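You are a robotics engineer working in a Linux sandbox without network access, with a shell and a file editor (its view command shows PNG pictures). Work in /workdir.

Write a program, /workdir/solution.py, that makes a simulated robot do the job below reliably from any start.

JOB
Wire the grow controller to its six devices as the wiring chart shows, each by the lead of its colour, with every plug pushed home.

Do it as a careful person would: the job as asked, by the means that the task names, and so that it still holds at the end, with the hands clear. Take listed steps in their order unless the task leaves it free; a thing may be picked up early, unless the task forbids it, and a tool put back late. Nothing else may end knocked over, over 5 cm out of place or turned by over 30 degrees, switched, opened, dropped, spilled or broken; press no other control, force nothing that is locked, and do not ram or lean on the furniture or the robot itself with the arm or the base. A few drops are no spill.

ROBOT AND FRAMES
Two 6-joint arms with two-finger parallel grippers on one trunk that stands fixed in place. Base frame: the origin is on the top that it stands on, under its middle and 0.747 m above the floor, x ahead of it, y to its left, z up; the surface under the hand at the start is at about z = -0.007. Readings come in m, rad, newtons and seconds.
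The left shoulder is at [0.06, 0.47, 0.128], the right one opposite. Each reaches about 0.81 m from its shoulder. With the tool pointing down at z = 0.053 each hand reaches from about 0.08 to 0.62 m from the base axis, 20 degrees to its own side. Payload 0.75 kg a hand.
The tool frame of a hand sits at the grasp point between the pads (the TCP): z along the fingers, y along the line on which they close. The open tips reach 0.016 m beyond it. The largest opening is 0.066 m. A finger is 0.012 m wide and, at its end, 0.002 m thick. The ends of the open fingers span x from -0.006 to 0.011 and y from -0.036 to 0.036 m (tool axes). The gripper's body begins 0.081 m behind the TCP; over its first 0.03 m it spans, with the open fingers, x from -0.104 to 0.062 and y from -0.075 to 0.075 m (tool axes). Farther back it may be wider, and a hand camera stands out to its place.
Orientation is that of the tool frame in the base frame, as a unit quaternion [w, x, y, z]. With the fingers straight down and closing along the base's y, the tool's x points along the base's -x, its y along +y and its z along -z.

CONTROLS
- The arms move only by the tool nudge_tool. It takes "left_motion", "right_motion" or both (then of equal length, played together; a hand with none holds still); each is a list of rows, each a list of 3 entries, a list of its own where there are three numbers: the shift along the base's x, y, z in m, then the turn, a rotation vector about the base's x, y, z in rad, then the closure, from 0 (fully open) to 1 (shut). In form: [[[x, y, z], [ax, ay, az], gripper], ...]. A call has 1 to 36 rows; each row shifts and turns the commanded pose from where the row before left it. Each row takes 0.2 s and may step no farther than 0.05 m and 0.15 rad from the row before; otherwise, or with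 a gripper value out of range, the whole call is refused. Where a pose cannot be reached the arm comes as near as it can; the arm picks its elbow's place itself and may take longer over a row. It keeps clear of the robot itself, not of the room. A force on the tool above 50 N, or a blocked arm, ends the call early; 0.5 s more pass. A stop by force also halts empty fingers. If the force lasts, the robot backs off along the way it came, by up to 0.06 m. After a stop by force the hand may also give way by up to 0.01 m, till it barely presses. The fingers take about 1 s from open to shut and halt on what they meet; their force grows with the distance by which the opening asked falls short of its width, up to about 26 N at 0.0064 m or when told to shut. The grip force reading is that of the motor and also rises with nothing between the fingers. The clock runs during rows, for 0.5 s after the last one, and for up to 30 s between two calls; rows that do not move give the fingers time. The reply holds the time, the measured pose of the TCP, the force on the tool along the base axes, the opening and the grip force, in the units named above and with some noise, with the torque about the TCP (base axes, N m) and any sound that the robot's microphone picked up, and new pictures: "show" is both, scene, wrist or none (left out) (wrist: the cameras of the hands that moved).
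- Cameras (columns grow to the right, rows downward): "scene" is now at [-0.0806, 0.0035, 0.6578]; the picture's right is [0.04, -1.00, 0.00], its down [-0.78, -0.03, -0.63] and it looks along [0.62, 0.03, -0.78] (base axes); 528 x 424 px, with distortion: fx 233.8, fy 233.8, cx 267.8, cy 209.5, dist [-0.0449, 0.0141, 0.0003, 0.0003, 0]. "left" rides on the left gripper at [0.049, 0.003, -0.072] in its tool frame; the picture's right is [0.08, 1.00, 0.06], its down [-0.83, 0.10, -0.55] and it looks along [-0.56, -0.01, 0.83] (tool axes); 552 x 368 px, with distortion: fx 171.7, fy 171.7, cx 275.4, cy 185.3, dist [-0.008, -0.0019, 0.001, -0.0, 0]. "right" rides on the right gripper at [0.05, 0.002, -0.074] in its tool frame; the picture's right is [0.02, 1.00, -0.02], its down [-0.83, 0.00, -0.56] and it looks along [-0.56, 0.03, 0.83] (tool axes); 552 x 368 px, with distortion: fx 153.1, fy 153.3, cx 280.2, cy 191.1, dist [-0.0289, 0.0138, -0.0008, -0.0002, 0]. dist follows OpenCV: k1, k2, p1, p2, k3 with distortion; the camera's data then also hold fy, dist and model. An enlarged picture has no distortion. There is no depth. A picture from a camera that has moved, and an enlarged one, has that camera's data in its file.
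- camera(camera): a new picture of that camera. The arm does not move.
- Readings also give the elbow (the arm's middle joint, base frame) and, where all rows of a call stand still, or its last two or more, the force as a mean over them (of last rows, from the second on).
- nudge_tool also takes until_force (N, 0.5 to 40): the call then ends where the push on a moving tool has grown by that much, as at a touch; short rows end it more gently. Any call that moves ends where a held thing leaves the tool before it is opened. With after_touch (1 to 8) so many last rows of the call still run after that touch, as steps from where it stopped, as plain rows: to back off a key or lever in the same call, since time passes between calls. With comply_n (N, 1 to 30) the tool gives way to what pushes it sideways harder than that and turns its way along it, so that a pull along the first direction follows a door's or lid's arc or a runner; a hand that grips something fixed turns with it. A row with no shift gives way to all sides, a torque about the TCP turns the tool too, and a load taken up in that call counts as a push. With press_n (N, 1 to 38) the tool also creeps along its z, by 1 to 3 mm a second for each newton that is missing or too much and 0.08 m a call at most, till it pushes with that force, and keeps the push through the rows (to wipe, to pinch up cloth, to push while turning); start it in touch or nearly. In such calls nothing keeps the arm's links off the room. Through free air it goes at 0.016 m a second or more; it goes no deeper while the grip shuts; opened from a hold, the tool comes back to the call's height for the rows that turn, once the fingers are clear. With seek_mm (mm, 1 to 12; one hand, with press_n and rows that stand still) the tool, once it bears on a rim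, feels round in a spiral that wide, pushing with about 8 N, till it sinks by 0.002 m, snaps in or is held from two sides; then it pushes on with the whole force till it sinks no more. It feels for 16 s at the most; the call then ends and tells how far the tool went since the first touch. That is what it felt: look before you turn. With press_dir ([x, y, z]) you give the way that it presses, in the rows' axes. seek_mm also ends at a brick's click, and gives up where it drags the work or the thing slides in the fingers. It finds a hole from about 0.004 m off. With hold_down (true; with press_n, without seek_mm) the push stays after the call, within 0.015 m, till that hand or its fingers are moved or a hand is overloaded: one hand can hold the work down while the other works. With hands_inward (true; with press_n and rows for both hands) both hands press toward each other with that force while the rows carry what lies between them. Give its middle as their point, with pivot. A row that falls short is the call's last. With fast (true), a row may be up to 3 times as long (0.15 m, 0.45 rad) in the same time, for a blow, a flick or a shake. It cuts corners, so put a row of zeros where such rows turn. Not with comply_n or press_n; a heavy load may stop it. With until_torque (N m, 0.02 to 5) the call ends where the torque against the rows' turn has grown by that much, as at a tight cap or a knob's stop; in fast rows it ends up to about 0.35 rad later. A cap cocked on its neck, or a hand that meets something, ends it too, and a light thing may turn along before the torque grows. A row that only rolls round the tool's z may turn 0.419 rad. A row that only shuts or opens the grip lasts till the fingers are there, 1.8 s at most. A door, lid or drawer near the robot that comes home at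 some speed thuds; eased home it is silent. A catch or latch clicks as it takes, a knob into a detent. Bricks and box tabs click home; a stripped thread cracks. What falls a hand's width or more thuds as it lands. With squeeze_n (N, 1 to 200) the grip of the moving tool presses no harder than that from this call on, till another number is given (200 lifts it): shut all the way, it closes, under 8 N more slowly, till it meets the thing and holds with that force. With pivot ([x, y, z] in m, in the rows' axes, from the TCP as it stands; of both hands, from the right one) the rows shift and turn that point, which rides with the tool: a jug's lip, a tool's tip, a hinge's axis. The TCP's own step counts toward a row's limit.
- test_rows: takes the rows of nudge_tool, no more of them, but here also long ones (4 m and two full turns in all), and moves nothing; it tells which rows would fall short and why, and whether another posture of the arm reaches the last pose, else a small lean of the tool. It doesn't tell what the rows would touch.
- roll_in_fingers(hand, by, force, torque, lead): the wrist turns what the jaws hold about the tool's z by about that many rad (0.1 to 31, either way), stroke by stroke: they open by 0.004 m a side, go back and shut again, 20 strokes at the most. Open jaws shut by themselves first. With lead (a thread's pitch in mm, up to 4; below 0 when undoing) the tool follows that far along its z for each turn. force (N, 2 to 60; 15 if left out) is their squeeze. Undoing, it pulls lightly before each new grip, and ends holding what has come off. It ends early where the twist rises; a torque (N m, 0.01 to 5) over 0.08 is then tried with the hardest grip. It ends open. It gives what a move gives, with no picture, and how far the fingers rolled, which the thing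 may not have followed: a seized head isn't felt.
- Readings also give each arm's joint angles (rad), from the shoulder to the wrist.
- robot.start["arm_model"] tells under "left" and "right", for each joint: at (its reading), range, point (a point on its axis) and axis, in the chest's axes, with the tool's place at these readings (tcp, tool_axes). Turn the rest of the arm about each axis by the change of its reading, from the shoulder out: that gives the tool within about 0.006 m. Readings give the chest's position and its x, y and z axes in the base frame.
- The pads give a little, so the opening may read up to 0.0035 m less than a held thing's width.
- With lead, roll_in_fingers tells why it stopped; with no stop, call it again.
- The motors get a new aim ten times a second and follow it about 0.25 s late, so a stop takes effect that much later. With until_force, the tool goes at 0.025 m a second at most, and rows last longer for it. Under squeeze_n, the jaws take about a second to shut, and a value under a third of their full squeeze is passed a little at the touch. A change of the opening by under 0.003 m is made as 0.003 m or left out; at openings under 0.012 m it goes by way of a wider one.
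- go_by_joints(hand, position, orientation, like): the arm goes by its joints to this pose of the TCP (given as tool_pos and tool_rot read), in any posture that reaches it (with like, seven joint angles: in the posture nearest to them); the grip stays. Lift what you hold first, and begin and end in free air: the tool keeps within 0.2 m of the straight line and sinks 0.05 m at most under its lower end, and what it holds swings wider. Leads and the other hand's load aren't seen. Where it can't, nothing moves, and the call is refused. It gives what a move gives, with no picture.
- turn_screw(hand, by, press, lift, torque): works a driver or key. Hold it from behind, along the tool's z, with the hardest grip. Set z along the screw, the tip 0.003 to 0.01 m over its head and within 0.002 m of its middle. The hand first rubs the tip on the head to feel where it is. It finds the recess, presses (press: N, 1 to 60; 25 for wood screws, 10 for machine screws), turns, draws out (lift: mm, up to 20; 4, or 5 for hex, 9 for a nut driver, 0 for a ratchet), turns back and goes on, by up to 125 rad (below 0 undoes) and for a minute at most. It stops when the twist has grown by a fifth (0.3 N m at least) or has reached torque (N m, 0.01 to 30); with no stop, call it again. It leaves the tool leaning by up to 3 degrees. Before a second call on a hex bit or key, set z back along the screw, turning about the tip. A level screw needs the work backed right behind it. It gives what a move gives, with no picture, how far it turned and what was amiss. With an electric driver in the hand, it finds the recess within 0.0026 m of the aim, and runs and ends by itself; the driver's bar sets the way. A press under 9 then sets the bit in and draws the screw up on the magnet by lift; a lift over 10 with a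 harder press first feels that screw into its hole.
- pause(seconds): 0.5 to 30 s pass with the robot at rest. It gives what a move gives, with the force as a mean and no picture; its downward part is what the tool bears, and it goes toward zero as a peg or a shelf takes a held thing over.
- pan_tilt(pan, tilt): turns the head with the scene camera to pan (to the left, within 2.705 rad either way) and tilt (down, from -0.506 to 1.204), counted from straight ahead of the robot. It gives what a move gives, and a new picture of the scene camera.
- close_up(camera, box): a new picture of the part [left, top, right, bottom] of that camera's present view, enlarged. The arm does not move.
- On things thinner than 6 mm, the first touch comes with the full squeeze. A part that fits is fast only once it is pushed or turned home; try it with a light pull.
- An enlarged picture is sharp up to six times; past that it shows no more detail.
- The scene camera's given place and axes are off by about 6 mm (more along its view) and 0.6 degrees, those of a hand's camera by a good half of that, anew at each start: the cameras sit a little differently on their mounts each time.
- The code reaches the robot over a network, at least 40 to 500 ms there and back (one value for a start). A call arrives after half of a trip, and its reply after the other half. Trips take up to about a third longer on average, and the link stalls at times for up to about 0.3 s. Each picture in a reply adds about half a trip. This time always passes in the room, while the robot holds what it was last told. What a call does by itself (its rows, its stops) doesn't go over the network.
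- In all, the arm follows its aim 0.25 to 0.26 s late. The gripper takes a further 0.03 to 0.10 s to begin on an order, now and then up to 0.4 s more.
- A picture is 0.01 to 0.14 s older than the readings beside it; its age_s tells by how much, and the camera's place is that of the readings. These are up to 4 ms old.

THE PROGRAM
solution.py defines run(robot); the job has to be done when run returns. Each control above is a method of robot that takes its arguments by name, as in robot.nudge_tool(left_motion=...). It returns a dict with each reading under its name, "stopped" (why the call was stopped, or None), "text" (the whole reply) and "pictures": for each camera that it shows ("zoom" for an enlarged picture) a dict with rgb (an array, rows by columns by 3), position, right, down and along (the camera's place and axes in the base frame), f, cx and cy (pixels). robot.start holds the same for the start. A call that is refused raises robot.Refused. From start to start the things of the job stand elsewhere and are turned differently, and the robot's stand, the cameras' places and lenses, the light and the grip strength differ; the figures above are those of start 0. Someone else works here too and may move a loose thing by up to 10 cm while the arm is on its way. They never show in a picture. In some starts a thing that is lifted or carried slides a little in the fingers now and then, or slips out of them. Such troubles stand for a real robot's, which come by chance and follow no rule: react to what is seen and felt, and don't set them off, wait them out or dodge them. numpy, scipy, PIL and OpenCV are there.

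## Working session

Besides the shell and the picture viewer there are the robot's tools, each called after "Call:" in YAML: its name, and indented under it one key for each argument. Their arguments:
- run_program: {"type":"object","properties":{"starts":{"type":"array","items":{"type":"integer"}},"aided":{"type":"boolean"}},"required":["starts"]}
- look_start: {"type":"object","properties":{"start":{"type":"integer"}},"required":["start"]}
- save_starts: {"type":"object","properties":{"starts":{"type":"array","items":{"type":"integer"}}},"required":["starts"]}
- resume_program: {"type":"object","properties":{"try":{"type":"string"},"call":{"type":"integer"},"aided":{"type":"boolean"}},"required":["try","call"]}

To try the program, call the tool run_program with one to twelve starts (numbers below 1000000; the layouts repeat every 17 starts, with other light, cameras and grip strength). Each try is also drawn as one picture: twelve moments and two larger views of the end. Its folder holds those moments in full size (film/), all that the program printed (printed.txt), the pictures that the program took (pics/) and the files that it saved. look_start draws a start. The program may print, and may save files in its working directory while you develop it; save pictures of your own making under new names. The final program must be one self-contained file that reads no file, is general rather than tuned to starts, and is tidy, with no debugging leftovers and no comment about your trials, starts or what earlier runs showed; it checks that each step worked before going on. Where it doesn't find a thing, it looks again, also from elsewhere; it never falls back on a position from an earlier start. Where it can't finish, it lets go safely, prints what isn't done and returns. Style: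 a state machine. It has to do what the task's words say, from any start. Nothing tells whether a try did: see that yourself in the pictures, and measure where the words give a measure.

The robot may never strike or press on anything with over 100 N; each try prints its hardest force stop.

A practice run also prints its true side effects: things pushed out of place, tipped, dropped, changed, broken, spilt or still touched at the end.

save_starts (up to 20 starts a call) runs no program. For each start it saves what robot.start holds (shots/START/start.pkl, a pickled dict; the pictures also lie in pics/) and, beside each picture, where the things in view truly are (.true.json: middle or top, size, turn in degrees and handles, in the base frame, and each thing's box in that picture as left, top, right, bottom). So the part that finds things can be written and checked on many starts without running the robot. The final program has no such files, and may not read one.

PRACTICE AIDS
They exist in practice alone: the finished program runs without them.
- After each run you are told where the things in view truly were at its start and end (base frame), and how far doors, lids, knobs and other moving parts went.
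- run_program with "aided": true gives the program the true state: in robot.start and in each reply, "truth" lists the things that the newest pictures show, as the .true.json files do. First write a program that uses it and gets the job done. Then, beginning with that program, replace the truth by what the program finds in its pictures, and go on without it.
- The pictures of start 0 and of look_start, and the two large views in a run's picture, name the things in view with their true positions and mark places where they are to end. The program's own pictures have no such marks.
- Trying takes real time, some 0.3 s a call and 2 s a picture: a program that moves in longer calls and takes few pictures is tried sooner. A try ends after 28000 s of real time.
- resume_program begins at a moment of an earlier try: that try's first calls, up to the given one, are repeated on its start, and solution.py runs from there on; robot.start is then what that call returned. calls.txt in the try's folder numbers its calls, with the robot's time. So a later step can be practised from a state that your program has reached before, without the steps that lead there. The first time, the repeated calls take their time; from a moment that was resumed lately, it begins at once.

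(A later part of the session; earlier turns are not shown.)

```bash
cd /workdir && cat src/50_plugs.py src/55_leads.py src/60_plan.py
```

```text
# ---------------------------------------------------------------- plugs and leads in pictures

BODY_RADIUS, BODY_HALF = 0.007, 0.013
RELIEF_END = 0.023                      # behind the body's middle
PIN_LENGTHS = (0.014, 0.009)            # thin, thick
CABLE_RADIUS, CABLE_LENGTH = 0.0023, 0.33
CABLE_STEP = 0.005
LYING_DOUBT = np.array([3 * MM, 3 * MM, 0.01 * MM, 0.2, 0.001])
HELD_DOUBT = np.array([2 * MM, 0.5 * MM, 1.5 * MM, 0.015, 0.06])
HUES = {"red": (1.1, 0.0), "blue": (-0.35, 0.68), "yellow": (0.27, -1.0), "green": (-0.45, -0.4)}

# Points of a plug's outline: how far along it, how far from its axis, the angle round the
# axis from the line of sight, and the end of the body that they belong to.
OUTLINE = np.array(
    [(along, BODY_RADIUS, side, 0) for side in (-np.pi / 2, np.pi / 2)
     for along in np.linspace(-0.85, 0.85, 9) * BODY_HALF]
    + [(-RELIEF_END + ahead, 0.0029 + 0.13 * ahead, side, 0) for side in (-np.pi / 2, np.pi / 2)
       for ahead in np.linspace(0.0005, 0.0065, 5)]
    + [(0.97 * BODY_HALF, 0.98 * BODY_RADIUS, angle, 1) for angle in np.linspace(-1.2, 1.2, 12)]
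    + [(-0.97 * BODY_HALF, 0.98 * BODY_RADIUS, side * angle, -1) for side in (-1, 1)
       for angle in np.linspace(0.7, 1.3, 4)])


@dataclass
class Plug:
    """The middle of a plug's body and the direction of its pin; or arrays of guesses at them."""

    colour: str
    scale: float
    middle: np.ndarray
    axis: np.ndarray
    score: float = 0.0

    @property
    def heading(self):
        return np.arctan2(self.axis[1], self.axis[0])

    def along(self, distance):
        return self.middle + distance * self.scale * self.axis

    def overlaps(self, middles):
        """Whether other plugs cannot have their middles there."""
        along = np.clip((middles - self.middle) @ self.axis, -BODY_HALF, BODY_HALF)
        return np.linalg.norm(middles - self.middle - along[..., None] * self.axis, axis=-1) < 0.011

    def outline(self, eye, grow):
        """Its outline as seen from eye, grown by a margin."""
        middle, axis = self.middle.reshape(-1, 1, 3), self.axis.reshape(-1, 1, 3)
        along, radius, angle, end = OUTLINE.T[..., None]
        ahead = ((eye - middle) * axis).sum(-1, keepdims=True)
        toward = unit(eye - middle - ahead * axis)
        spoke = (np.sin(angle) * np.cross(axis, toward)
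                 - np.sign(end * ahead) * np.cos(angle) * toward)
        return middle + (self.scale * along + grow * end) * axis + (self.scale * radius + grow) * spoke


def ramp(value, low, high):
    return np.clip((value - low) / (high - low), 0, 1)


def paint_maps(view, table):
    """For each lead's colour, how surely each pixel has it. table: points of bare table, mostly."""
    logs = np.log(blur(view.rgb, 0.8) + 8)
    tones = np.dstack([logs[..., ::2] - logs[..., 1:2], logs.mean(2)])
    tones -= np.median(view.sample(table[None], tones)[0], axis=0)
    hue, light = tones[..., :2], tones[..., 2]
    maps = {}
    for colour, pure in HUES.items():
        share = hue @ pure / np.dot(pure, pure)
        aside = np.abs(hue @ [pure[1], -pure[0]]) / np.dot(pure, pure)
        maps[colour] = ramp(share - aside, 0.15, 0.55)
    pixel = view.pixel_at(table.mean(0))
    coarse = cv2.resize(light, None, fx=pixel / 0.003, fy=pixel / 0.003, interpolation=cv2.INTER_AREA)
    light = light - cv2.resize(ndimage.median_filter(coarse, 17), light.shape[::-1])
    neutral = ramp(np.linalg.norm(hue - 0.1, axis=2), 0.35, 0.2)
    maps["white"] = neutral * ramp(light, -0.3, 0.0) * ramp(hue.sum(2) + light, 0.1, 0.4)
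    maps["black"] = neutral * ramp(light, 0.0, -0.2) * ramp(2 * hue.sum(2) - light, 0.2, 0.65)
    return {colour: image.astype(np.float32) for colour, image in maps.items()}


def fit_plug(view, paint, plug, doubt):
    """The plug moved to where its outline fits the view.

    doubt: how far it may be off along its axis, sideways and upward, and in yaw and pitch.
    """
    side = unit(np.cross(UP, plug.axis))
    frame = np.array([plug.axis, side, np.cross(plug.axis, side)])
    pixel = view.pixel_at(plug.middle)
    layers = np.dstack([paint, np.log(view.rgb + 8.0)])
    draws = np.random.default_rng(0).normal(size=(500, 5))
    mean, spread = np.zeros(5), np.eye(5)
    for gap in np.geomspace(1.2 * MM, max(0.15 * MM, pixel), 9):
        steps = mean + draws @ spread.T
        moves = steps * doubt
        guesses = replace(plug, middle=plug.middle + moves[:, :3] @ frame,
                          axis=unit(plug.axis + moves[:, 3:] @ frame[1:]))
        image = blur(layers, 0.7 * gap / pixel)
        rise = np.subtract(*(view.sample(guesses.outline(view.place, grow), image) for grow in (-gap, gap)))
        scores = (rise[..., 0] + np.tanh(3 * np.linalg.norm(rise[..., 1:], axis=2))).mean(1) / 2
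        best = np.argsort(0.004 * (steps ** 2).sum(1) - scores)[:40]
        spread = np.linalg.cholesky(2 * np.cov(steps[best].T) + 1e-6 * np.eye(5))
        mean = steps[best].mean(0)
    return replace(plug, middle=guesses.middle[best].mean(0), axis=unit(guesses.axis[best].mean(0)),
                   score=scores[best[0]])


class Sight:
    """What some views show of the leads. spots: the places where a lying plug's middle may be."""

    def __init__(self, views, spots, scale):
        margins = np.array([view.margin(spots) for view in views])
        self.spots, self.scale, self.parts = spots[margins.max(0) > 0], scale, []
        self.table = spots[0, 2] - BODY_RADIUS * scale
        for view, margin in zip(views, margins):
            own = spots[(margin > 0) & (margin == margins.max(0))]
            if len(own):
                self.parts.append((view, paint_maps(view, own[::1 + len(own) // 5000]), own))

    def paint(self, points, colour):
        """How surely a lead shows at the points."""
        return np.max([view.values(points, maps[colour]) for view, maps, _ in self.parts], axis=0)

    def plugs(self, colour):
        """The plugs of a colour that lie on the table, the likeliest first."""
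        axes = level(np.arange(0, 360, 12) * DEG)
        found = []
        for view, maps, spots in self.parts:
            paint = maps[colour]
            thick = view.values(spots, blur(paint, 2.5 * MM / view.pixel_at(spots.mean(0))))
            spots = spots[np.argsort(-thick)[:np.clip(np.sum(thick > 0.7), 1, 1000)]]
            guesses = Plug(colour, self.scale, np.repeat(spots, len(axes), 0),
                           np.tile(axes, (len(spots), 1)))
            inside, outside = (view.sample(guesses.outline(view.place, grow), paint)
                               for grow in (-2 * MM, 2 * MM))
            scores = (inside * (1 - outside)).mean(1)
            for _ in range(4):
                best = scores.argmax()
                if scores[best] < 0.5:
                    break
                plug = Plug(colour, self.scale, guesses.middle[best], guesses.axis[best])
                fitted = fit_plug(view, paint, plug, LYING_DOUBT)
                found.append(replace(fitted, score=(fitted.score + scores[best]) / 2))
                scores[plug.overlaps(guesses.middle)] = 0
        plugs = []
        for plug in sorted(found, key=lambda plug: -plug.score):
            if not any(better.overlaps(plug.middle) for better in plugs):
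                plugs.append(plug)
        return plugs

    def at_height(self, points, height):
        """Where the lines of sight through points pass a height over the table."""
        eye = self.parts[0][0].place
        part = (self.table + height - eye[2]) / (points[..., 2] - eye[2])
        return eye + (points - eye) * part[..., None]

    def follow(self, plug):
        """Follows a plug's cable step by step: its likeliest courses (x, y, heading), and costs."""
        bends = np.linspace(-0.45, 0.45, 9)
        start = self.at_height(plug.along(-RELIEF_END), CABLE_RADIUS)
        courses, costs = np.array([[[*start[:2], plug.heading + np.pi]]]), np.zeros(1)
        while True:
            last = courses[:, -1:]
            headings = last[..., 2] + bends
            points = last * [1, 1, 0] + start * UP + CABLE_STEP * level(headings)
            across = level(headings + np.pi / 2) * CABLE_RADIUS / 2
            paint = self.paint(np.array([points - across, points + across]), plug.colour).mean(0)
            totals = (costs[:, None] + 1 - paint + 2 * bends ** 2).ravel()
            ends = np.dstack([points[..., :2], headings]).reshape(-1, 3)
            order = np.argsort(totals)
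            cells = np.round(ends[order] / [0.003, 0.003, 0.25]) @ [1e6, 1e3, 1]
            kept = order[np.sort(np.unique(cells, return_index=True)[1])[:300]]
            courses = np.hstack([courses[kept // len(bends)], ends[kept, None]])
            costs = totals[kept]
            yield courses, costs

    def trace(self, plug, others):
        """The plug at the far end of a plug's cable, and the cable's course (x, y, heading).

        It is one of others, or else a hidden one with a score of zero.
        """
        steps = round(CABLE_LENGTH / CABLE_STEP)
        stages = list(islice(self.follow(plug), round(1.25 * steps)))
        courses, costs = stages[steps]
        x, y, heading = courses[0, -1]
        middle = [x, y, self.table + BODY_RADIUS * self.scale] + RELIEF_END * level(heading)
        options = [(costs[0], Plug(plug.colour, self.scale, middle, level(heading)), courses[0])]
        for other in others:
            goal = self.at_height(other.along(-RELIEF_END), CABLE_RADIUS)
            for courses, costs in stages[round(0.85 * steps):]:
                misses = (np.linalg.norm(courses[:, -1, :2] - goal[:2], axis=1) / 0.002
                          + 8 * wrap(courses[:, -1, 2] - other.heading) ** 2)
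                totals = costs + np.minimum(misses, 21) - 30 * other.score
                options.append((totals.min(), other, courses[totals.argmin()]))
        return min(options, key=lambda option: option[0])[1:]


@dataclass
class Lead:
    """A lead as it lies. Its plugs go to its sockets in this order, the left one first."""

    colour: str
    sockets: list
    plugs: list
    seated: list
    course: np.ndarray

    @property
    def loose_ends(self):
        return [end for end in (0, 1) if not self.seated[end]]

    def course_from(self, end):
        return self.course[::-1] if end else self.course


def seated_plug(rack, colour, socket):
    middle = rack.sockets[socket] - BODY_HALF * rack.scale * rack.inward
    return Plug(colour, rack.scale, middle, rack.inward, 1.0)


def cable_heights(plugs, table, count):
    """How high a cable runs over the table, as it droops from plug to plug."""
    first, last = (plug.middle[2] - table - CABLE_RADIUS for plug in plugs)
    way = np.linspace(0, CABLE_LENGTH, count)
    droops = [rise * np.cos(np.pi / 2 * ramp(gone, 0, 0.8 * np.sqrt(rise))) ** 1.5
              for rise, gone in ((first, way), (last, way[::-1]))]
    taut = min(first, last) * ramp(np.linalg.norm(plugs[0].middle - plugs[1].middle), 0.2, 0.33)
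    return CABLE_RADIUS + np.maximum(np.max(droops, axis=0), taut)


def foreseen_course(plugs, table):
    """The course that a cable will take between two plugs."""
    part = np.linspace(0, 1, 70)[:, None]
    first, last = (plug.along(-RELIEF_END) for plug in plugs)
    chord = first + (3 * part ** 2 - 2 * part ** 3) * (last - first)
    belly = -3 * part * (1 - part) * ((1 - part) * plugs[0].axis + part * plugs[1].axis)
    curves = chord + np.linspace(0, 0.25, 60)[:, None, None] * belly
    lengths = np.linalg.norm(np.diff(curves, axis=1), axis=2).sum(1)
    curve = curves[np.abs(lengths - 0.97 * CABLE_LENGTH).argmin()]
    return np.c_[curve[:, :2], table + cable_heights(plugs, table, len(curve))]


def find_lead(sight, rack, colour, sockets, seated):
    """The lead of a colour, its plugs matched to its sockets so that it opens without a loop."""
    sockets = sorted(sockets, key=lambda socket: -rack.sockets[socket] @ rack.left)
    fixed = [socket in seated for socket in sockets]
    plugs = [seated_plug(rack, colour, socket) for socket in sockets if socket in seated]
    if not all(fixed):
        plugs += sight.plugs(colour)
    if not plugs:
        return None
    other, course = sight.trace(plugs[0], plugs[1:])
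    plugs = [plugs[0], other]
    first, last = (wrap(plug.heading - rack.heading) for plug in plugs)
    from_left = fixed[0] if any(fixed) else course[-1, 2] - course[0, 2] + first - last > 0
    flat = course * [1, 1, 0] + (sight.table + CABLE_RADIUS) * UP
    course = sight.at_height(flat, cable_heights(plugs, sight.table, len(course)))
    order = slice(None, None, 1 if from_left else -1)
    return Lead(colour, sockets, plugs[order], fixed, course[order])


# ---------------------------------------------------------------- planning

WORK_TILT = 20 * DEG
DETOUR = 2.0                            # the cost of laying a plug down and taking it anew
BURIED = 3.0                            # so cramped a plug is worth moving beforehand

# Ways to set the hand over a lead (turn, tilt, roll, in degrees) with their costs, the best first.
HAND_STYLES = [(0, 20, 0, 0.0), (0, 30, 0, 0.2), (0, 10, 0, 0.2), (0, 0, 0, 0.5)] + [
    (flip, 0, roll, DETOUR + flip / 180 + abs(roll) / 40)
    for flip in (0, 180) for roll in (0, 12, -12, 24, -24)]


@dataclass
class Grasp:
    """A pose of the tool with its tips on the table, round the point hold at one end of a lead.

    draw: for a hold on the cable, the shift that pulls the plug clear; None for one on the plug.
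    """

    arm: Arm
    lead: Lead
    end: int
    hold: np.ndarray
    place: np.ndarray
    axes: np.ndarray
    opening: float
    draw: np.ndarray
    cost: float

    @property
    def plug(self):
        return self.lead.plugs[self.end]

    @property
    def socket(self):
        return self.lead.sockets[self.end]


class Planner:
    """Works out the next move from how the leads lie. Obstacles are rows of (x, y, radius)."""

    def __init__(self, arms, rack, sight, leads, failed_holds):
        self.arms, self.rack, self.sight, self.table = arms, rack, sight, sight.table
        self.leads, self.failed_holds = leads, failed_holds

    def cable_discs(self, course):
        """Where a cable hangs in the air its place is less sure, so it counts as wider."""
        return np.c_[course[:, :2], CABLE_RADIUS + 0.2 * (course[:, 2] - self.table)]

    def plug_discs(self, plug):
        radius = 4.5 * MM if plug.middle[2] < self.table + 0.02 else 0.012
        return np.array([[*plug.along(along)[:2], radius] for along in np.linspace(-0.018, 0.018, 9)])

    def obstacles(self, lead, end, clear):
        """All but one plug of a lead and the points clear of its cable, counted from that end."""
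        discs = [self.plug_discs(lead.plugs[1 - end]),
                 self.cable_discs(np.delete(lead.course_from(end), clear, axis=0))]
        for other in self.leads:
            if other is not lead:
                discs += [self.cable_discs(other.course), *map(self.plug_discs, other.plugs)]
        return np.vstack(discs)

    def when_wired(self, lead):
        """What a lead will cover once both of its plugs are home."""
        plugs = [seated_plug(self.rack, lead.colour, socket) for socket in lead.sockets]
        cable = self.cable_discs(foreseen_course(plugs, self.table)) + [0, 0, 5 * MM]
        return np.vstack([cable, *map(self.plug_discs, plugs)])

    def finger_room(self, discs, point, heading, radius):
        """How far left and right of a hold the fingers best come down, and how cramped they are."""
        along, aside = turn(-UP * heading)[:2, :2] @ (discs[:, :2] - point[:2]).T
        beyond = np.maximum(np.abs(along) - 6 * MM, 0)
        gaps = np.arange(1, 6) * MM
        reaches, total = [], 0.0
        for side in (1, -1):
            outer = radius + gaps[:, None] + 2 * MM
            room = np.hypot(beyond, side * aside - np.clip(side * aside, 0, outer)) - discs[:, 2]
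            corner = self.rack.local(point + outer * level(heading + side * np.pi / 2))[:, 0]
            room = np.minimum(room.min(1), -corner - BOARD_LIP - 4 * MM)
            costs = (np.minimum(room - 3 * MM, 0) / (3 * MM)) ** 2 + (gaps / gaps[-1] - 1) ** 2
            reaches.append(radius + gaps[costs.argmin()])
            total += costs.min()
        return reaches, total

    def holds(self, lead, end):
        """Where an end may be taken: by the plug's body, or by the cable to pull the plug clear."""
        plug, course = lead.plugs[end], lead.course_from(end)
        if plug.score:
            discs = self.obstacles(lead, end, slice(0, 5))
            for along in (-0.001, -0.006, 0.004):
                yield plug.along(along), plug.heading, discs, None, abs(along) / 0.015
        for step in range(1, len(course) // 2, 2):
            back = unit((course[step + 1] - course[step - 1]) * [1, 1, 0])
            discs = self.obstacles(lead, end, slice(max(step - 4, 0), step + 5))
            yield (course[step], np.arctan2(-back[1], -back[0]), discs,
                   back * min(RELIEF_END + step * CABLE_STEP, 0.1), DETOUR + 1 + step / 12)

    def serves(self, arm, socket):
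        """Whether an arm reaches a socket with ease, or else better than the other one."""
        def elbow(some_arm):
            joints = some_arm.joints_for(self.rack.sockets[socket] + 0.011 * UP,
                                         hand_axes(self.rack.heading, WORK_TILT))
            return -np.inf if joints is None else joints[2]

        return elbow(arm) >= min(0.8, max(map(elbow, self.arms)))

    def best_grasp(self, lead, end):
        """The cheapest way to take an end of a lead, or None."""
        best = None
        detours = {arm: 0 if self.serves(arm, lead.sockets[end]) else DETOUR for arm in self.arms}
        for hold, heading, discs, draw, cost in self.holds(lead, end):
            radius = BODY_RADIUS * self.rack.scale if draw is None else CABLE_RADIUS + 2 * MM
            (left, right), cramped = self.finger_room(discs, hold, heading, radius)
            cost += cramped + sum(2 * np.exp(-np.linalg.norm(hold - failed) / 0.012)
                                  for failed in self.failed_holds)
            between = hold + level(heading + np.pi / 2) * (left - right) / 2
            for arm in self.arms:
                for flip, tilt, roll, style_cost in HAND_STYLES:
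                    total = cost + (style_cost + detours[arm]) * (1 if draw is None else 0.2)
                    if best and total >= best.cost:
                        break
                    axes = hand_axes(heading + flip * DEG, tilt * DEG, roll * DEG)
                    corner = np.abs(axes[2, :2]) @ [0.005, (left + right) / 2 + 0.002]
                    depth = (hold[2] - corner - self.table) / -axes[2, 2]
                    place = between + axes @ (depth * UP - FINGER_END)
                    places = [place] if draw is None else [place, place + draw]
                    if corner < radius - (1.5 if draw is None else 3) * MM and all(
                            reachable(arm, self.rack, spot, axes, 0.005) for spot in places):
                        best = Grasp(arm, lead, end, hold, place, axes, left + right, draw, total)
        return best

    def covered(self, lead):
        """How cramped each loose end of the other leads will be once a lead is wired."""
        discs = self.when_wired(lead)
        return {(other.colour, end): self.finger_room(discs, other.plugs[end].middle,
                                                      other.plugs[end].heading, BODY_RADIUS)[1]
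                for other in self.leads if other is not lead for end in other.loose_ends}

    def lies_under(self, lead, other):
        fine = ndimage.zoom(lead.course, (4, 1), order=1)
        crossing = fine[cdist(fine, other.course).min(1) < 5 * MM]
        hidden = self.sight.paint(crossing, other.colour) - self.sight.paint(crossing, lead.colour)
        return hidden.max(initial=0) > 0.5

    def order(self, leads, setbacks):
        """The order of wiring that buries the fewest loose plugs and drags the fewest leads."""
        covered = {lead.colour: self.covered(lead) for lead in leads}
        under = {(a.colour, b.colour): self.lies_under(a, b) for a, b in permutations(leads, 2)}

        def harm(order):
            total = 0.0
            for rank, lead in enumerate(order):
                total += rank * (20 * any(lead.seated) - 8 * (setbacks[lead.colour] // 3) ** 2)
                total += sum(0.8 * under[before.colour, lead.colour] for before in order[:rank])
                for end in lead.loose_ends:
                    worst = max((covered[before.colour][lead.colour, end] for before in order[:rank]),
                                default=0)
                    total += ramp(worst, 0, BURIED)
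                total += 0.05 * (len(order) - rank) * sum(
                    covered[lead.colour][later.colour, end] > BURIED
                    for later in order[rank + 1:] for end in later.loose_ends)
            return total

        return min(permutations(leads), key=harm)

    def crossing(self, lead, end, places):
        """By how much a plug at these places is on the wrong side of its partner."""
        apart = (places - lead.plugs[1 - end].middle) @ self.rack.left * (1 - 2 * end)
        return np.maximum(0.05 - apart, 0)

    def dragging(self, lead, end, places):
        """How far a plug at these places drags its partner."""
        return np.maximum(np.linalg.norm(places - lead.plugs[1 - end].middle, axis=-1) - 0.22, 0)

    def next_grasp(self, order, may_clear):
        """The next grasp, and whether its plug only has to get out of the first lead's way."""
        lead = order[0]
        covered = self.covered(lead)
        grasps = [self.best_grasp(other, end) for other in order[1:] for end in other.loose_ends
                  if may_clear and covered[other.colour, end] > BURIED]
        grasps = [grasp for grasp in grasps if grasp and grasp.draw is None and grasp.cost < 6]
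        if grasps:
            return min(grasps, key=lambda grasp: grasp.cost), True

        def cost(grasp):
            socket = self.rack.sockets[grasp.socket]
            return (grasp.cost + 150 * self.crossing(lead, grasp.end, socket)
                    + 20 * self.dragging(lead, grasp.end, socket))

        grasps = [self.best_grasp(lead, end) for end in lead.loose_ends]
        return min(filter(None, grasps), key=cost, default=None), False

    def resting_places(self, grasp, order):
        """Where a plug may be laid pointing at the rack, the best first: clear now and later."""
        lead, end, rack = grasp.lead, grasp.end, self.rack
        origin = np.r_[rack.centre[:2], self.table + BODY_RADIUS * rack.scale]
        spots = plane_grid(origin, -rack.inward, rack.left, (0.06, 0.26), (-0.44, 0.44), 0.006)
        spots = spots.reshape(-1, 3)
        earlier = order[:[other.colour for other in order].index(lead.colour)]
        discs = np.vstack([self.obstacles(lead, end, slice(0, 50)), *map(self.when_wired, earlier)])
        room = np.min([(cdist((spots + along * rack.inward)[:, :2], discs[:, :2]) - discs[:, 2]).min(1)
                       + spare for along, spare in ((0.012, 0.003), (0, 0), (-0.014, 0.003), (-0.03, 0.012))], axis=0)
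        costs = ((np.minimum(room - 0.028, 0) / 0.01) ** 2
                 + 4 * np.linalg.norm(spots - grasp.plug.middle, axis=1)
                 + 3 * np.linalg.norm(spots - rack.sockets[grasp.socket], axis=1)
                 + 60 * self.crossing(lead, end, spots)
                 + (100 if any(lead.seated) else 20) * self.dragging(lead, end, spots))
        in_reach = np.any([within_easy_reach(arm, rack, spots) for arm in self.arms
                           if self.serves(arm, grasp.socket)], axis=0)
        costs += ~in_reach * (0.5 if earlier else 6.0)
        return spots[np.argsort(costs)]
```

```bash
cd /workdir && cat src/70_job.py; cat dev/build.sh dev/harness.py dev/e_job.py dev/common.py dev/sum.py dev/ov.py dev/snaps.py
```

```text
# ---------------------------------------------------------------- the job

HEAD_TILT = 0.92
TRAVEL_HEIGHT = 0.1                     # of the empty tool over the sockets
CARRY_HEIGHT = 0.045                    # of the tool with a plug
AIMS = np.array([(0, 0), (0, 0), (0, 1.6), (0, -1.6), (1.6, 0), (-1.6, 0), (0, 3), (0, -3)]) * MM


class Job:
    def __init__(self, robot):
        self.robot = robot
        self.head = Head(robot)
        self.arms = [Arm(robot, "left"), Arm(robot, "right")]
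        self.calibration = None
        self.wiring = None
        self.seated = set()
        self.setbacks = dict.fromkeys(INKS, 0)
        self.touches = []
        self.colour = self.socket = self.grasp = self.held = self.overview = None

    @property
    def rack(self):
        return self.calibration.rack

    @property
    def scale(self):
        return self.rack.pitch / NOMINAL_PITCH

    @property
    def table(self):
        return np.median(self.touches or [self.rack.centre[2] - SOCKET_HEIGHT])

    def above(self, place, height):
        """A place over another, at least so high over the sockets and well before the rack."""
        inward, left, up = self.rack.local(place)
        return self.rack.point(max(-inward, 0.06), left, max(up, height))

    def park(self, arm):
        """Takes the hand up and aside, out of the head's view and the other arm's way."""
        place, spot = arm.pose[0], np.array([0.30, arm.sign * 0.37, 0.28])
        if self.calibration and self.rack.local(place)[2] < TRAVEL_HEIGHT - 0.03:
            arm.move([place + 0.03 * UP, self.above(place, TRAVEL_HEIGHT)])
        if np.linalg.norm(place - spot) > 0.04:
            arm.move(spot, hand_axes(0, 0))

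    def survey(self):
        for arm in self.arms:
            self.park(arm)
        for pan in (0.0, 0.3, -0.3):
            self.head.aim(pan, HEAD_TILT)
            if self.find_rack(turn(UP * pan) @ [0.38, 0.0, SOCKET_HEIGHT - 0.005]):
                return "calibrate"
        raise Trouble("the sockets or the chart were not found")

    def find_rack(self, around):
        head = self.head
        row = find_port_row([head.look(around + [0, y, 0], 0.25) for y in (0.09, -0.09)], around)
        if row is None:
            return False
        along = unit(row[0] - row[-1])
        views = [head.look(row.mean(0) + left * along, 0.2) for left in (0.25, 0.0, -0.25)]
        found = find_sockets(views, row)
        if found is None:
            return False
        self.calibration = Calibration(head, self.arms, *found)
        for view in views:
            self.calibration.sight(head, view, 2 * MM)
        chart = head.look(chart_grid(self.rack, 0.01).mean((0, 1)), 0.45)
        self.wiring = read_chart(chart, self.rack)
        return self.wiring is not None

    def viewpoint(self, arm, left, heading, low):
        """A pose from which the hand's camera shows the sockets round a point of the front."""
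        axes = hand_axes(self.rack.heading + heading, WORK_TILT if low else 30 * DEG)
        if low:
            return self.rack.point(0.06, left, 0.03), axes
        sight = 0.24 * unit(np.array([-0.2, 0.0, 1.0]))
        return self.rack.point(0, left, 0) - axes @ (arm.mount_place + sight), axes

    def calibrate_arm(self, arm):
        calibration = self.calibration
        over_table = self.rack.point(0.14, arm.sign * 0.15, 0.09)
        arm.move(over_table, hand_axes(self.rack.heading, 0))
        views = []
        for opening in (0.02, 0.045):
            arm.grip(opening)
            views.append(arm.look(arm.pose[0], 0.5))
        locate_camera(arm, views)
        arm.open_to(FULL_OPENING)
        for left in (0.02, 0.06, -0.03):
            arm.move(*self.viewpoint(arm, arm.sign * left, 0, low=False))
            view = arm.look(self.rack.centre, 0.65)
            row = find_port_row([view], self.rack.centre)
            if row is not None:
                break
        else:
            raise Trouble(f"the {arm.side} camera does not find the controller")
        calibration.add(arm, view, dict(enumerate(row)))
        calibration.solve()
        calibration.sightings.pop()
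        calibration.sight(arm, arm.correct(view), 4 * MM)
        for left, heading, low in ((0.08, 0.7, False), (0.08, -0.7, False), (0.2, 0.0, False),
                                   (0.29, 0.0, True), (0.12, 0.0, True), (0.0, 0.0, True)):
            pose = self.viewpoint(arm, arm.sign * left, arm.sign * heading, low)
            if reachable(arm, self.rack, *pose, gap=0.015):
                arm.move(*pose)
                view = arm.look(self.rack.point(0, arm.sign * left, 0), 0.7)
                calibration.sight(arm, view, 8 * MM)
                scatter = calibration.solve()
        if scatter > 3:
            raise Trouble(f"the {arm.side} arm's calibration does not fit")

    def calibrate(self):
        for arm in self.arms:
            self.calibrate_arm(arm)
            self.park(arm)
        return "choose"


    def spots(self):
        """The places on the table where a lying plug's middle may be."""
        rack = self.rack
        origin = np.r_[rack.centre[:2], self.table + BODY_RADIUS * self.scale]
        return plane_grid(origin, -rack.inward, rack.left, (BOARD_LIP + BODY_RADIUS, 0.42),
                          (-0.56, 0.56), 2 * MM).reshape(-1, 3)

    def look_over_table(self):
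        for arm in self.arms:
            self.park(arm)
        views = [self.head.look(self.rack.point(0.16, left, -0.03), 0.3) for left in (0.3, 0, -0.3)]
        self.overview = Sight(views, self.spots(), self.scale)

    def look_from_hand(self, arm, point, half_width):
        view, spots = arm.look(point, half_width), self.spots()
        spots = spots[np.linalg.norm(spots - point, axis=1) < 0.1]
        return Sight([view], spots[~hidden_by_hand(arm, view, spots, 2 * MM)], self.scale)

    def seated_plug(self, socket):
        colour = next(colour for colour, ends in self.wiring.items() if socket in ends)
        middle = self.rack.sockets[socket] - BODY_HALF * self.scale * self.rack.inward
        return Plug(colour, self.scale, middle, self.rack.inward)

    def crowding(self, sight, points):
        """How much is in the way at points of the table: leads, and more so rack and seated plugs."""
        inward, left, _ = np.moveaxis(self.rack.local(points), -1, 0)
        solid = inward > -BOARD_LIP - 2 * MM
        for socket in self.rack.local(self.rack.sockets[list(self.seated)]):
            solid |= (inward > -0.036) & (np.abs(left - socket[1]) < 0.009)
        return np.where(solid, 3.0, sight.paint(points))

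    def serves(self, arm, socket):
        """Whether an arm reaches a socket with ease, or else better than the other one."""
        def stretch(some_arm):
            joints = some_arm.joints_for(self.rack.sockets[socket] + 0.011 * UP,
                                         hand_axes(self.rack.heading, WORK_TILT))
            return -np.inf if joints is None else joints[2]

        return stretch(arm) >= min(0.8, max(stretch(other) for other in self.arms))

    def best_grasp(self, arms, sight, plug, socket):
        grasps = [replace(grasp, cost=grasp.cost + (0 if self.serves(arm, socket) else DETOUR))
                  for arm in arms
                  for grasp in grasps_of(arm, self.rack, sight, partial(self.crowding, sight), plug)]
        return min(grasps, key=lambda grasp: grasp.cost, default=None)

    def open_sockets(self, colour):
        """A lead's sockets that still lack their plugs, from left to right."""
        return sorted(set(self.wiring[colour]) - self.seated,
                      key=lambda socket: -self.rack.sockets[socket] @ self.rack.left)

    def loose_plugs(self, colour):
        """A lead's plugs on the table, in the order of its sockets that leaves it without a loop."""
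        plugs = [plug for plug in self.overview.plugs(colour)
                 if all(np.linalg.norm(self.overview.flatten(self.seated_plug(socket).middle) - plug.middle)
                        > 0.015 for socket in self.seated)][:len(self.open_sockets(colour))]
        if len(plugs) == 2:
            first, second = (wrap(plug.heading - self.rack.heading) for plug in plugs)
            winding = self.overview.winding(*plugs)
            if winding is None:
                winding = np.pi * np.sign(np.cross(plugs[0].axis + plugs[1].axis,
                                                   plugs[0].middle - plugs[1].middle)[2])
            if winding + first - second < 0:
                plugs.reverse()
        return plugs

    def choose(self):
        """Picks the next plug: slack leads go first, so that the taut ones bar no socket."""
        def span(colour):
            return np.linalg.norm(np.subtract(*self.rack.sockets[list(self.wiring[colour])]))

        colours = [colour for colour in self.wiring if self.open_sockets(colour) and self.setbacks[colour] < 4]
        if not colours:
            return "finish"
        self.colour = min(colours, key=lambda colour: (self.setbacks[colour] // 2, span(colour)))
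        self.look_over_table()
        sockets, plugs = self.open_sockets(self.colour), self.loose_plugs(self.colour)
        options = []
        for socket, plug in zip(sockets, plugs):
            grasp = self.best_grasp(self.arms, self.overview, plug, socket)
            if grasp:
                way = np.linalg.norm(self.rack.sockets[socket] - plug.middle)
                options.append((grasp.cost + 3 * way, socket, grasp))
        if not options:
            raise Trouble(f"no {self.colour} plug is in sight and in reach")
        _, self.socket, self.grasp = min(options)
        return "approach"

    def approach(self):
        """Looks at the plug from close by, as it may have been moved, and plans the grasp anew."""
        arm, expected = self.grasp.arm, self.grasp.plug
        arm.open_to(0.04)
        hover = self.grasp.place + HOVER_HEIGHT * UP
        arm.move([self.above(hover, TRAVEL_HEIGHT), hover], self.grasp.axes)
        sight = self.look_from_hand(arm, expected.along(-0.01), 0.7)
        for plug in sight.plugs(self.colour):
            if np.linalg.norm(plug.middle - expected.middle) < 0.01 and plug.axis @ expected.axis > 0.8:
                grasp = self.best_grasp([arm], sight, plug, self.socket)
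                if grasp:
                    self.grasp = grasp
                    return "pick"
        raise Trouble(f"the {self.colour} plug is not where it was seen")

    def pick(self):
        grasp, arm = self.grasp, self.grasp.arm
        arm.open_to(grasp.opening)
        arm.move(grasp.place + 0.03 * UP, grasp.axes, stride=0.01)
        arm.move(grasp.place + 0.016 * UP, grasp.axes, stride=0.005)
        sink = 3 * MM if self.touches else 6 * MM
        arm.move(grasp.place - sink * UP, grasp.axes, stride=0.005, trust=0)
        touch = self.table + arm.pose[0][2] - grasp.place[2]
        arm.grip(0)
        if arm.opening < max(2 * grasp.radius - 4 * MM, MM):
            raise Trouble(f"the fingers missed the {self.colour} plug")
        self.touches.append(touch)
        place, axes = arm.pose
        between = np.array([1, grasp.radius == CABLE_RADIUS, 1])
        self.held = replace(grasp.plug, middle=(grasp.plug.middle - place) @ axes * between,
                            axis=unit(grasp.plug.axis @ axes * between))
        arm.move([place + 0.03 * UP, self.above(place, CARRY_HEIGHT)], grasp.axes, stride=0.02)
        if grasp.radius < 0.005 or not self.serves(arm, self.socket):
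            return "lay_down"
        return "carry"

    def see_held(self):
        """Measures how the plug sits in the fingers."""
        arm = self.grasp.arm
        if arm.opening < BODY_RADIUS:
            raise Trouble(f"the {self.colour} plug has slipped out")
        sight = self.look_from_hand(arm, arm.pose[0] + arm.pose[1] @ self.held.middle, 0.42)
        view, maps, _ = sight.parts[0]
        place, axes = arm.pose
        plug = replace(self.held, middle=place + axes @ self.held.middle, axis=axes @ self.held.axis)
        plug = fit_plug(view, maps[self.colour], plug, HELD_DOUBT)
        self.held = replace(plug, middle=(plug.middle - place) @ axes, axis=plug.axis @ axes)
        return view

    @property
    def pin_length(self):
        return PIN_LENGTHS[HOLE_RADII.index(self.calibration.radii[self.socket])] * self.scale

    def tip_in_hand(self):
        return self.held.along(BODY_HALF) + self.pin_length * self.held.axis

    def tip(self):
        place, axes = self.grasp.arm.pose
        return place + axes @ self.tip_in_hand()

    def tip_from_socket(self):
        return (self.tip() - self.rack.sockets[self.socket]) @ self.rack.axes

    def move_tip(self, offsets, **options):
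        """Holds the plug level and takes its tip through places (inward, left, up) of the socket."""
        axes = hand_axes(self.rack.heading, np.arctan2(self.held.axis[2], -self.held.axis[0]))
        places = self.rack.sockets[self.socket] + np.array(offsets) @ self.rack.axes.T
        self.grasp.arm.move(places - axes @ self.tip_in_hand(), axes, **options)

    def carry(self):
        arm = self.grasp.arm
        self.move_tip([(-0.035, 0, 0.03)], stride=0.025)
        self.see_held()
        self.move_tip([(-0.028, 0, 0), (-0.014, 0, 0)], stride=0.007)
        view = self.see_held()
        self.calibration.sight(arm, view, 4 * MM, [self.socket])
        self.calibration.solve()
        return "enter"

    def push(self, force):
        """Pushes the plug along the socket; tells how deep its pin is in."""
        self.grasp.arm.push(self.tip(), self.rack.inward, force)
        return self.tip_from_socket()[0]

    def enter(self):
        """Runs the pin into the socket's mouth, trying round it if it stays on the rim."""
        for aim in AIMS:
            for trust in (1.0, 0.5, 0.5):
                self.move_tip([(-0.016, *aim), (-0.004, *aim)], stride=0.003, trust=trust)
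                if np.linalg.norm(self.tip_from_socket()[1:] - aim) < 0.7 * MM:
                    break
            self.move_tip([(-0.012, *aim), (0.003, *aim)], stride=0.003, trust=0)
            for force in (2, 4, 6, 8):
                if self.push(force) > 4 * MM:
                    return "press_home"
            self.push(0)
        raise Trouble(f"the {self.colour} plug does not find its socket")

    def press_home(self):
        arm = self.grasp.arm
        snaps = arm.snaps
        for force in range(6, 34, 2):
            self.push(force)
            if arm.snaps > snaps:
                self.push(force + 2)
                self.push(0)
                self.seated.add(self.socket)
                return "let_go"
        raise Trouble(f"the {self.colour} plug does not go home")

    def let_go(self):
        self.grasp.arm.grip(self.grasp.arm.opening + 0.01)
        self.held = None
        return "choose"

    def lay_down(self):
        """Lays the plug on a clear patch, pointing at the rack, where it can be taken better."""
        arm, rack, held = self.grasp.arm, self.rack, self.held
        ground = np.r_[rack.centre[:2], self.table + BODY_RADIUS * self.scale]
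        grid = plane_grid(ground, -rack.inward, rack.left, (0.0, 0.3), (-0.45, 0.45), 2 * MM)
        room = ndimage.distance_transform_edt(blur(self.crowding(self.overview, grid), 0.7) < 0.5) * 2 * MM
        costs = (np.linalg.norm(grid - rack.sockets[self.socket], axis=2)
                 + np.linalg.norm(grid - self.grasp.plug.middle, axis=2) - 20 * np.minimum(room, 0.028))
        costs[rack.local(grid)[..., 0] > -0.07] = np.inf
        for socket in self.seated.intersection(self.wiring[self.colour]):
            costs[np.linalg.norm(grid - self.seated_plug(socket).middle, axis=2) > 0.26] = np.inf
        axes = hand_axes(0, np.arcsin(-self.grasp.axes[2, 0]))
        pointing = axes @ held.axis
        axes = turn(UP * (rack.heading - np.arctan2(pointing[1], pointing[0]))) @ axes
        takers = [other for other in self.arms if self.serves(other, self.socket)]
        for spot in grid[::4, ::4].reshape(-1, 3)[np.argsort(costs[::4, ::4], axis=None)]:
            place = spot - axes @ held.middle
            if reachable(arm, rack, place, axes, 0.01) and any(
                    reachable(taker, rack, spot + 0.011 * UP - 0.02 * taker.sign * rack.left,
                              hand_axes(rack.heading, WORK_TILT), 0.01) for taker in takers):
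                arm.move([self.above(place, CARRY_HEIGHT), place + 0.015 * UP], axes, stride=0.02)
                arm.move(place, axes, stride=0.005, trust=0)
                return "let_go"
        raise Trouble(f"there is no room to lay the {self.colour} plug down")

    def recover(self):
        self.setbacks[self.colour] += 1
        if self.held is None:
            return "choose"
        arm = self.grasp.arm
        if arm.opening < MM:
            return "let_go"
        place = arm.pose[0] - 0.02 * self.rack.inward
        arm.move([place, self.above(place, CARRY_HEIGHT)], stride=0.01)
        return "lay_down"

    def finish(self):
        self.look_over_table()
        for colour in self.wiring:
            if self.open_sockets(colour):
                print(f"Not done: the {colour} lead")
        return None


def run(robot):
    job, state = Job(robot), "survey"
    while state:
        try:
            state = getattr(job, state)()
        except Trouble as trouble:
            print(trouble)
            state = "recover"
#!/bin/bash
# usage: dev/build.sh [experiment.py]   (no argument: the clean final program)
cd /workdir
if [ -n "$1" ]; then cat src/*.py dev/harness.py "$1" > solution.py; else cat src/*.py > solution.py; fi
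python -c "import ast;ast.parse(open('solution.py').read())" && wc -l solution.py

# ======== dev harness (not part of the final program)
import pickle, sys, time, traceback
np.set_printoptions(precision=2, suppress=True, linewidth=220)
LOG=[];KEEP={}
def dbg(*a): print(*a,file=_logf);_logf.flush()
def keep(tag,**kw): LOG.append(dict(tag=tag,call=Spy.n,**kw))
class Spy:
    n=0;last=None;truth={}
    def __init__(s,robot): s._r=robot;s.start=robot.start;s.Refused=robot.Refused;s.note(robot.start)
    def note(s,r):
        t=r.get('truth')
        if t: Spy.truth=[x for x in (t['things'] if isinstance(t,dict) else t) if 'plug' in x['name']]
    def __getattr__(s,name):
        f=getattr(s._r,name)
        def g(**kw):
            t=time.time();r=f(**kw);Spy.n+=1;s.note(r)
            if 'time' in r: Spy.last=r
            LOG.append(dict(tag='call',call=Spy.n,name=name,kw=kw,dt=time.time()-t,r={k:v for k,v in r.items() if k!='pictures'}))
            if r['stopped']: dbg('  [%d] STOP'%Spy.n,r['stopped'])
            for l in r['text'].split('\n'):
                if 'sound' in l.lower() or 'heard' in l.lower(): dbg('  [%d]'%Spy.n,l[:200])
            return r
        return g
def wrapf(owner,name,after):
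    f=owner[name] if isinstance(owner,dict) else getattr(owner,name)
    def g(*a,**kw):
        out=f(*a,**kw);after(out,*a,**kw);return out
    if isinstance(owner,dict): owner[name]=g
    else: setattr(owner,name,g)
def _mv(out,arm,place,axes=None,**kw):
    place=np.reshape(place,(-1,3))[-1];e=(arm.pose[0]-place)/MM;keep('move',side=arm.side,q=arm.joints,cmd=arm.command,err=e,kw=kw)
    if VERBOSE: dbg('  [%d] move'%Spy.n,arm.side,np.round(place/MM),'err',np.round(e,1),'w %.1f'%(arm.opening/MM))
VERBOSE=True
wrapf(Arm,'move',_mv)
def _sv(out,c):
    if not VERBOSE: return
    m=np.linalg.norm(c.misses(c.state),axis=1);e=c.sightings[-1][0]
    dbg('solve n',len(m),c.sightings[-1][2],'med %.2f max %.1f'%(out,m.max()),np.degrees(e.error[:9]),e.error[9:]/MM,'rack',c.rack.centre/MM)
wrapf(Calibration,'solve',_sv)
_lc=locate_camera
def locate_camera(arm,views):
    m=arm.mount_place.copy();keep('fingers',side=arm.side,views=views,mount=m);_lc(arm,views);dbg('camera',arm.side,m/MM,'shift',(arm.mount_place-m)/MM)
def run(robot):
    global _logf
    _logf=open('log.txt','w');t=time.time();LOG.clear();Spy.n=0
    try: main(Spy(robot))
    except Exception: dbg(traceback.format_exc());print('EXC',traceback.format_exc()[-300:])
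    finally:
        dbg('calls',Spy.n,'real %.0f'%(time.time()-t),'sim',Spy.last and Spy.last['time'])
        def plain(o):
            if isinstance(o,dict): return {k:plain(v) for k,v in o.items()}
            if isinstance(o,(list,tuple)): return [plain(v) for v in o]
            if hasattr(o,'__dict__'): return {'__class__':type(o).__name__,**{k:plain(v) for k,v in o.__dict__.items() if k!='robot'}}
            return o
        pickle.dump(plain(LOG),open('log.pkl','wb'))
# ---- instrumented job
VERBOSE=False
def f1(v): return '('+' '.join('%.1f'%x for x in np.ravel(v))+')'
def hstr(h): return 'held mid %s tilt %.1f yaw %.1f sc %.2f'%(f1(h.middle/MM),np.arctan2(h.axis[2],-h.axis[0])/DEG,h.axis[1]/DEG,h.score)
def gstr(j):
    g=j.grasp;return '%s %s->%d at %s h %.0f r %.1f off %.0f open %.0f tilt %.0f roll %.0f cost %.1f sc %.2f'%(g.arm.side,j.colour,j.socket,np.round(j.rack.local(g.plug.middle)[:2]/MM),wrap(g.plug.heading-j.rack.heading)/DEG,g.radius/MM,(g.place-g.plug.middle)@g.plug.axis/MM,g.opening/MM,np.arcsin(-g.axes[2,0])/DEG,np.arcsin(g.axes[2,1])/DEG,g.cost,g.plug.score)
def _ov(out,j): keep('overview',views=[p[0] for p in j.overview.parts],rack=j.rack,table=j.table,seated=list(j.seated),colour=j.colour)
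wrapf(Job,'look_over_table',_ov)
def _lh(out,j,arm,point,hw): keep('snap',name='%s %s'%(STATE,j.colour),view=out.parts[0][0],arm=copy.copy(arm),rack=j.rack,table=j.table,held=j.held,plug=j.grasp.plug,socket=j.socket,seated=list(j.seated),truth=[t for t in Spy.truth if j.colour in t['name']])
wrapf(Job,'look_from_hand',_lh)
def _sh(out,j):
    LOG[-1]['fit']=j.held;dbg('   ',hstr(j.held),'w %.1f'%(j.grasp.arm.opening/MM),'tip',f1(j.tip_from_socket()/MM))
wrapf(Job,'see_held',_sh)
wrapf(Job,'move_tip',lambda o,j,offs,**k:STATE=='enter' and dbg('    to',f1(np.array(offs[-1])/MM),'tip',f1(j.tip_from_socket()/MM)))
wrapf(Job,'push',lambda o,j,f:dbg('    push',f,'tip',f1(j.tip_from_socket()/MM),'F %.0f'%np.linalg.norm(Spy.last[j.grasp.arm.side+'_wrist_force']),'w %.1f'%(j.grasp.arm.opening/MM)))
import copy
def main(robot):
    global STATE
    job,STATE=Job(robot),'survey'
    while STATE:
        was=STATE;n=Spy.n
        try: STATE=getattr(job,STATE)();x=''
        except Trouble as t: STATE='recover';x='TROUBLE %s'%str(t)[:150];print(n,was,x[:90])
        if STATE in('approach','pick'): x=gstr(job)
        if was=='pick' and job.held: x='w %.1f touch %.1f table %.1f '%(job.grasp.arm.opening/MM,job.touches[-1]/MM,job.table/MM)+hstr(job.held)
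        dbg('%d-%d %.0fs %s>%s'%(n+1,Spy.n,Spy.last['time'],was,STATE),x)
import sys,glob,json,pickle,os,time;os.system('rm -f /workdir/dev/m.png');sys.path.insert(0,'/workdir/dev')
for _f in sorted(glob.glob('/workdir/src/*.py')): exec(compile(open(_f).read(),_f,'exec'))
from mont import mont
np.set_printoptions(precision=2,suppress=True,linewidth=200)
def loadview(f):
    c=json.load(open(f[:-4]+'.json'));c['rgb']=cv2.imread(f)[...,::-1].copy();return View(c)
def truth0(s):
    seen={}
    for c in('scene','left','right'):
        for t in json.load(open(f'/workdir/shots/{s}/pics/000_{c}.true.json'))['things']:
            if 'plug' in t['name']:seen[tuple(t['centre'])]=t
    return list(seen.values())
def table_z(s): return float(np.median([t['foot_top_z'][0] for t in truth0(s%17)]))
def u8(im): return np.ascontiguousarray(np.clip(im,0,255).astype(np.uint8)[...,::-1]) if im.ndim==3 else cv2.cvtColor(np.clip(im,0,255).astype(np.uint8),8)
def show(ims,cols=3,labels=None,name='m'): cv2.imwrite(f'/workdir/dev/{name}.png',mont(ims,cols,labels))
def revive(o):
    if isinstance(o,dict):
        if '__class__' in o:
            x=object.__new__(globals()[o['__class__']]);x.__dict__.update({k:revive(v) for k,v in o.items() if k!='__class__'})
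            if o['__class__']=='Calibration': x.sightings=[([y for y in x.eyes if getattr(y,'side',0)==getattr(e,'side',0)][0],*r) for e,*r in x.sightings]
            return x
        return {k:revive(v) for k,v in o.items()}
    if isinstance(o,list): return [revive(v) for v in o]
    return o
def loadlog(d,tag=None): return [revive(e) for e in pickle.load(open(d+'/log.pkl','rb')) if tag is None or e['tag']==tag]
class Play: pass
import sys,re
# compact digest of a try's log: one line per pick
for d in sys.argv[1:]:
    print('==',d);line=''
    for l in open('/workdir/runs/%s/log.txt'%d):
        l=l.rstrip();m=re.match(r'(\d+)-(\d+) (\d+)s (\w+)>(\w+) ?(.*)',l)
        if m:
            a,b,t,s0,s1,x=m.groups()
            if s0=='choose': print(line);line=a+' '+re.sub(r' +',' ',re.sub(r' (open|sc) \S+| roll -?0| tilt 20|\.(?=[ \]])| r 6\.\d| r 7\.0| at| off -1','',x))[:90].replace('left','L').replace('right','R')+':'
            elif 'TROUBLE' in x: line+=' !%s@%s %s'%(s0,b,x[8:50])
            elif s0=='approach': line+=' c'+re.search(r'cost (\S+)',x)[1]
            elif s0=='pick': line+=' w'+x.split()[1]
            elif s0 not in('carry','enter','press_home','let_go','survey','calibrate'): line+=' '+s0
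        elif l.startswith('    to (3'): line+=' >'
        elif l.startswith('    to'): line+='.'
        elif 'heard' in l: line+=' '+l.split('heard: ')[1];snap=True
        elif l.startswith('    push') and line.endswith('snap'): line+=l.split()[1]+'N/'+l.split('(')[1].split()[0]
        elif l.startswith('calls') or 'Error' in l: line+='\n'+l
        elif 'STOP' in l: line+=' STOP'
        if len(line)>400: line=line[:330]+'~'
    print(line)
from common import *
# ov.py RUN [sel] [mm per px]
L=loadlog('/workdir/runs/'+sys.argv[1],'overview');sel=eval(sys.argv[2]) if len(sys.argv)>2 else slice(None)
L=L[sel] if isinstance(sel,slice) else [L[i] for i in sel];st=float(sys.argv[3]) if len(sys.argv)>3 else 1.6
ims=[]
for e in L:
    r=e['rack'];g=plane_grid(np.r_[r.centre[:2],e['table']+.005],-r.inward,-r.left,(-.05,.29),(-.43,.43),st*MM);ims.append(u8(mosaic(e['views'],g)[0]))
show(ims,max(1,int(1700/ims[0].shape[1])),['%d %s'%(e['call'],e['colour']) for e in L])
from common import *
# snaps.py RUN call,call,.. [scale]   (wrist views, with fitted outline)
L=loadlog('/workdir/runs/'+sys.argv[1],'snap');calls=[int(x) for x in sys.argv[2].split(',')]
L=[min(L,key=lambda e:abs(e['call']-c)) for c in calls];sc=float(sys.argv[3]) if len(sys.argv)>3 else .6;ims=[]
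for e in L:
    v=e['view'];im=u8(v.rgb);p=e.get('plug')
    if e.get('fit'): place,axes=e['arm'].pose;h=e['fit'];p=replace(h,middle=place+axes@h.middle,axis=axes@h.axis)
    if p:
        for x in v.project(p.outline(v.place,0))[0]: cv2.circle(im,tuple(int(k*16) for k in x),22,(255,0,255),-1,cv2.LINE_AA,4)
    ims.append(cv2.resize(im,None,fx=sc,fy=sc,interpolation=cv2.INTER_AREA)[::-1,::-1])
show(ims,int(1700/(552*sc)),['%d %s'%(e['call'],e['name']) for e in L])
```

```bash
cd /workdir && ls runs | tail -20 && ls runs/018_start18 && cat dev/t_head.py && cd dev && python ov.py 018_start18 "[0,3,6,10]" 1.1; nproc; free -g
```

```text
012_start17
012_start34
013_start18
013_start19
013_start20
013_start21
013_start22
013_start23
013_start25
013_start28
013_start29
013_start30
013_start31
013_start32
014_start17
015_start17
016_start17
017_start17
018_start18
018_start31
calls.txt
film
film.png
log.pkl
log.txt
pics
printed.txt
solution.py
from common import *
ims=[];lab=[]
for s in (18,19,20,21,22,23,25,28,29,30,31,32):
    e=loadlog(f'/workdir/runs/013_start{s}','cal')[0];cal=e['cal'];rack=cal.rack;sc=rack.pitch/NOMINAL_PITCH
    o=rack.point(0,0,-SOCKET_HEIGHT+BODY_RADIUS*sc);t0=time.time()
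    S=Sight(e['views'],plane_grid(o,-rack.inward,-rack.left,(.017,.33),(-.52,.52),.002).reshape(-1,3),sc);t1=time.time()
    g=plane_grid(o-.0045*UP,-rack.inward,-rack.left,(0,.27),(-.5,.5),1.2*MM);im=u8(mosaic(e['views'],g)[0]);txt=''
    px=lambda p:(int((.5-rack.local(p)[1])/.0012),int(-rack.local(p)[0]/.0012))
    for col in INKS:
        t2=time.time();ps=S.plugs(col);t3=time.time();w=S.winding(*ps[:2]);txt+=' %s:'%col[:3]+','.join('%d'%(100*p.score) for p in ps)
        if w is not None:
            c,cost=S.dev;txt+='(%d %d)'%(len(c)*5/sc,cost)
            for x in c: cv2.circle(im,px(x),1,(255,0,255),-1)
            L=ps[0] if w+ps[0].heading-ps[1].heading>0 else ps[1];cv2.putText(im,'L',px(L.middle),0,.5,(0,0,0),2)
    print(s,txt);ims.append(im);lab.append(str(s))
print(t1-t0,t3-t2,time.time()-t3,cal.eyes[1].chain.low,cal.eyes[1].chain.high);show(ims,2,lab)
2
               total        used        free      shared  buff/cache   available
Mem:               3           0           3           0           0           3
Swap:              0           0           0
```

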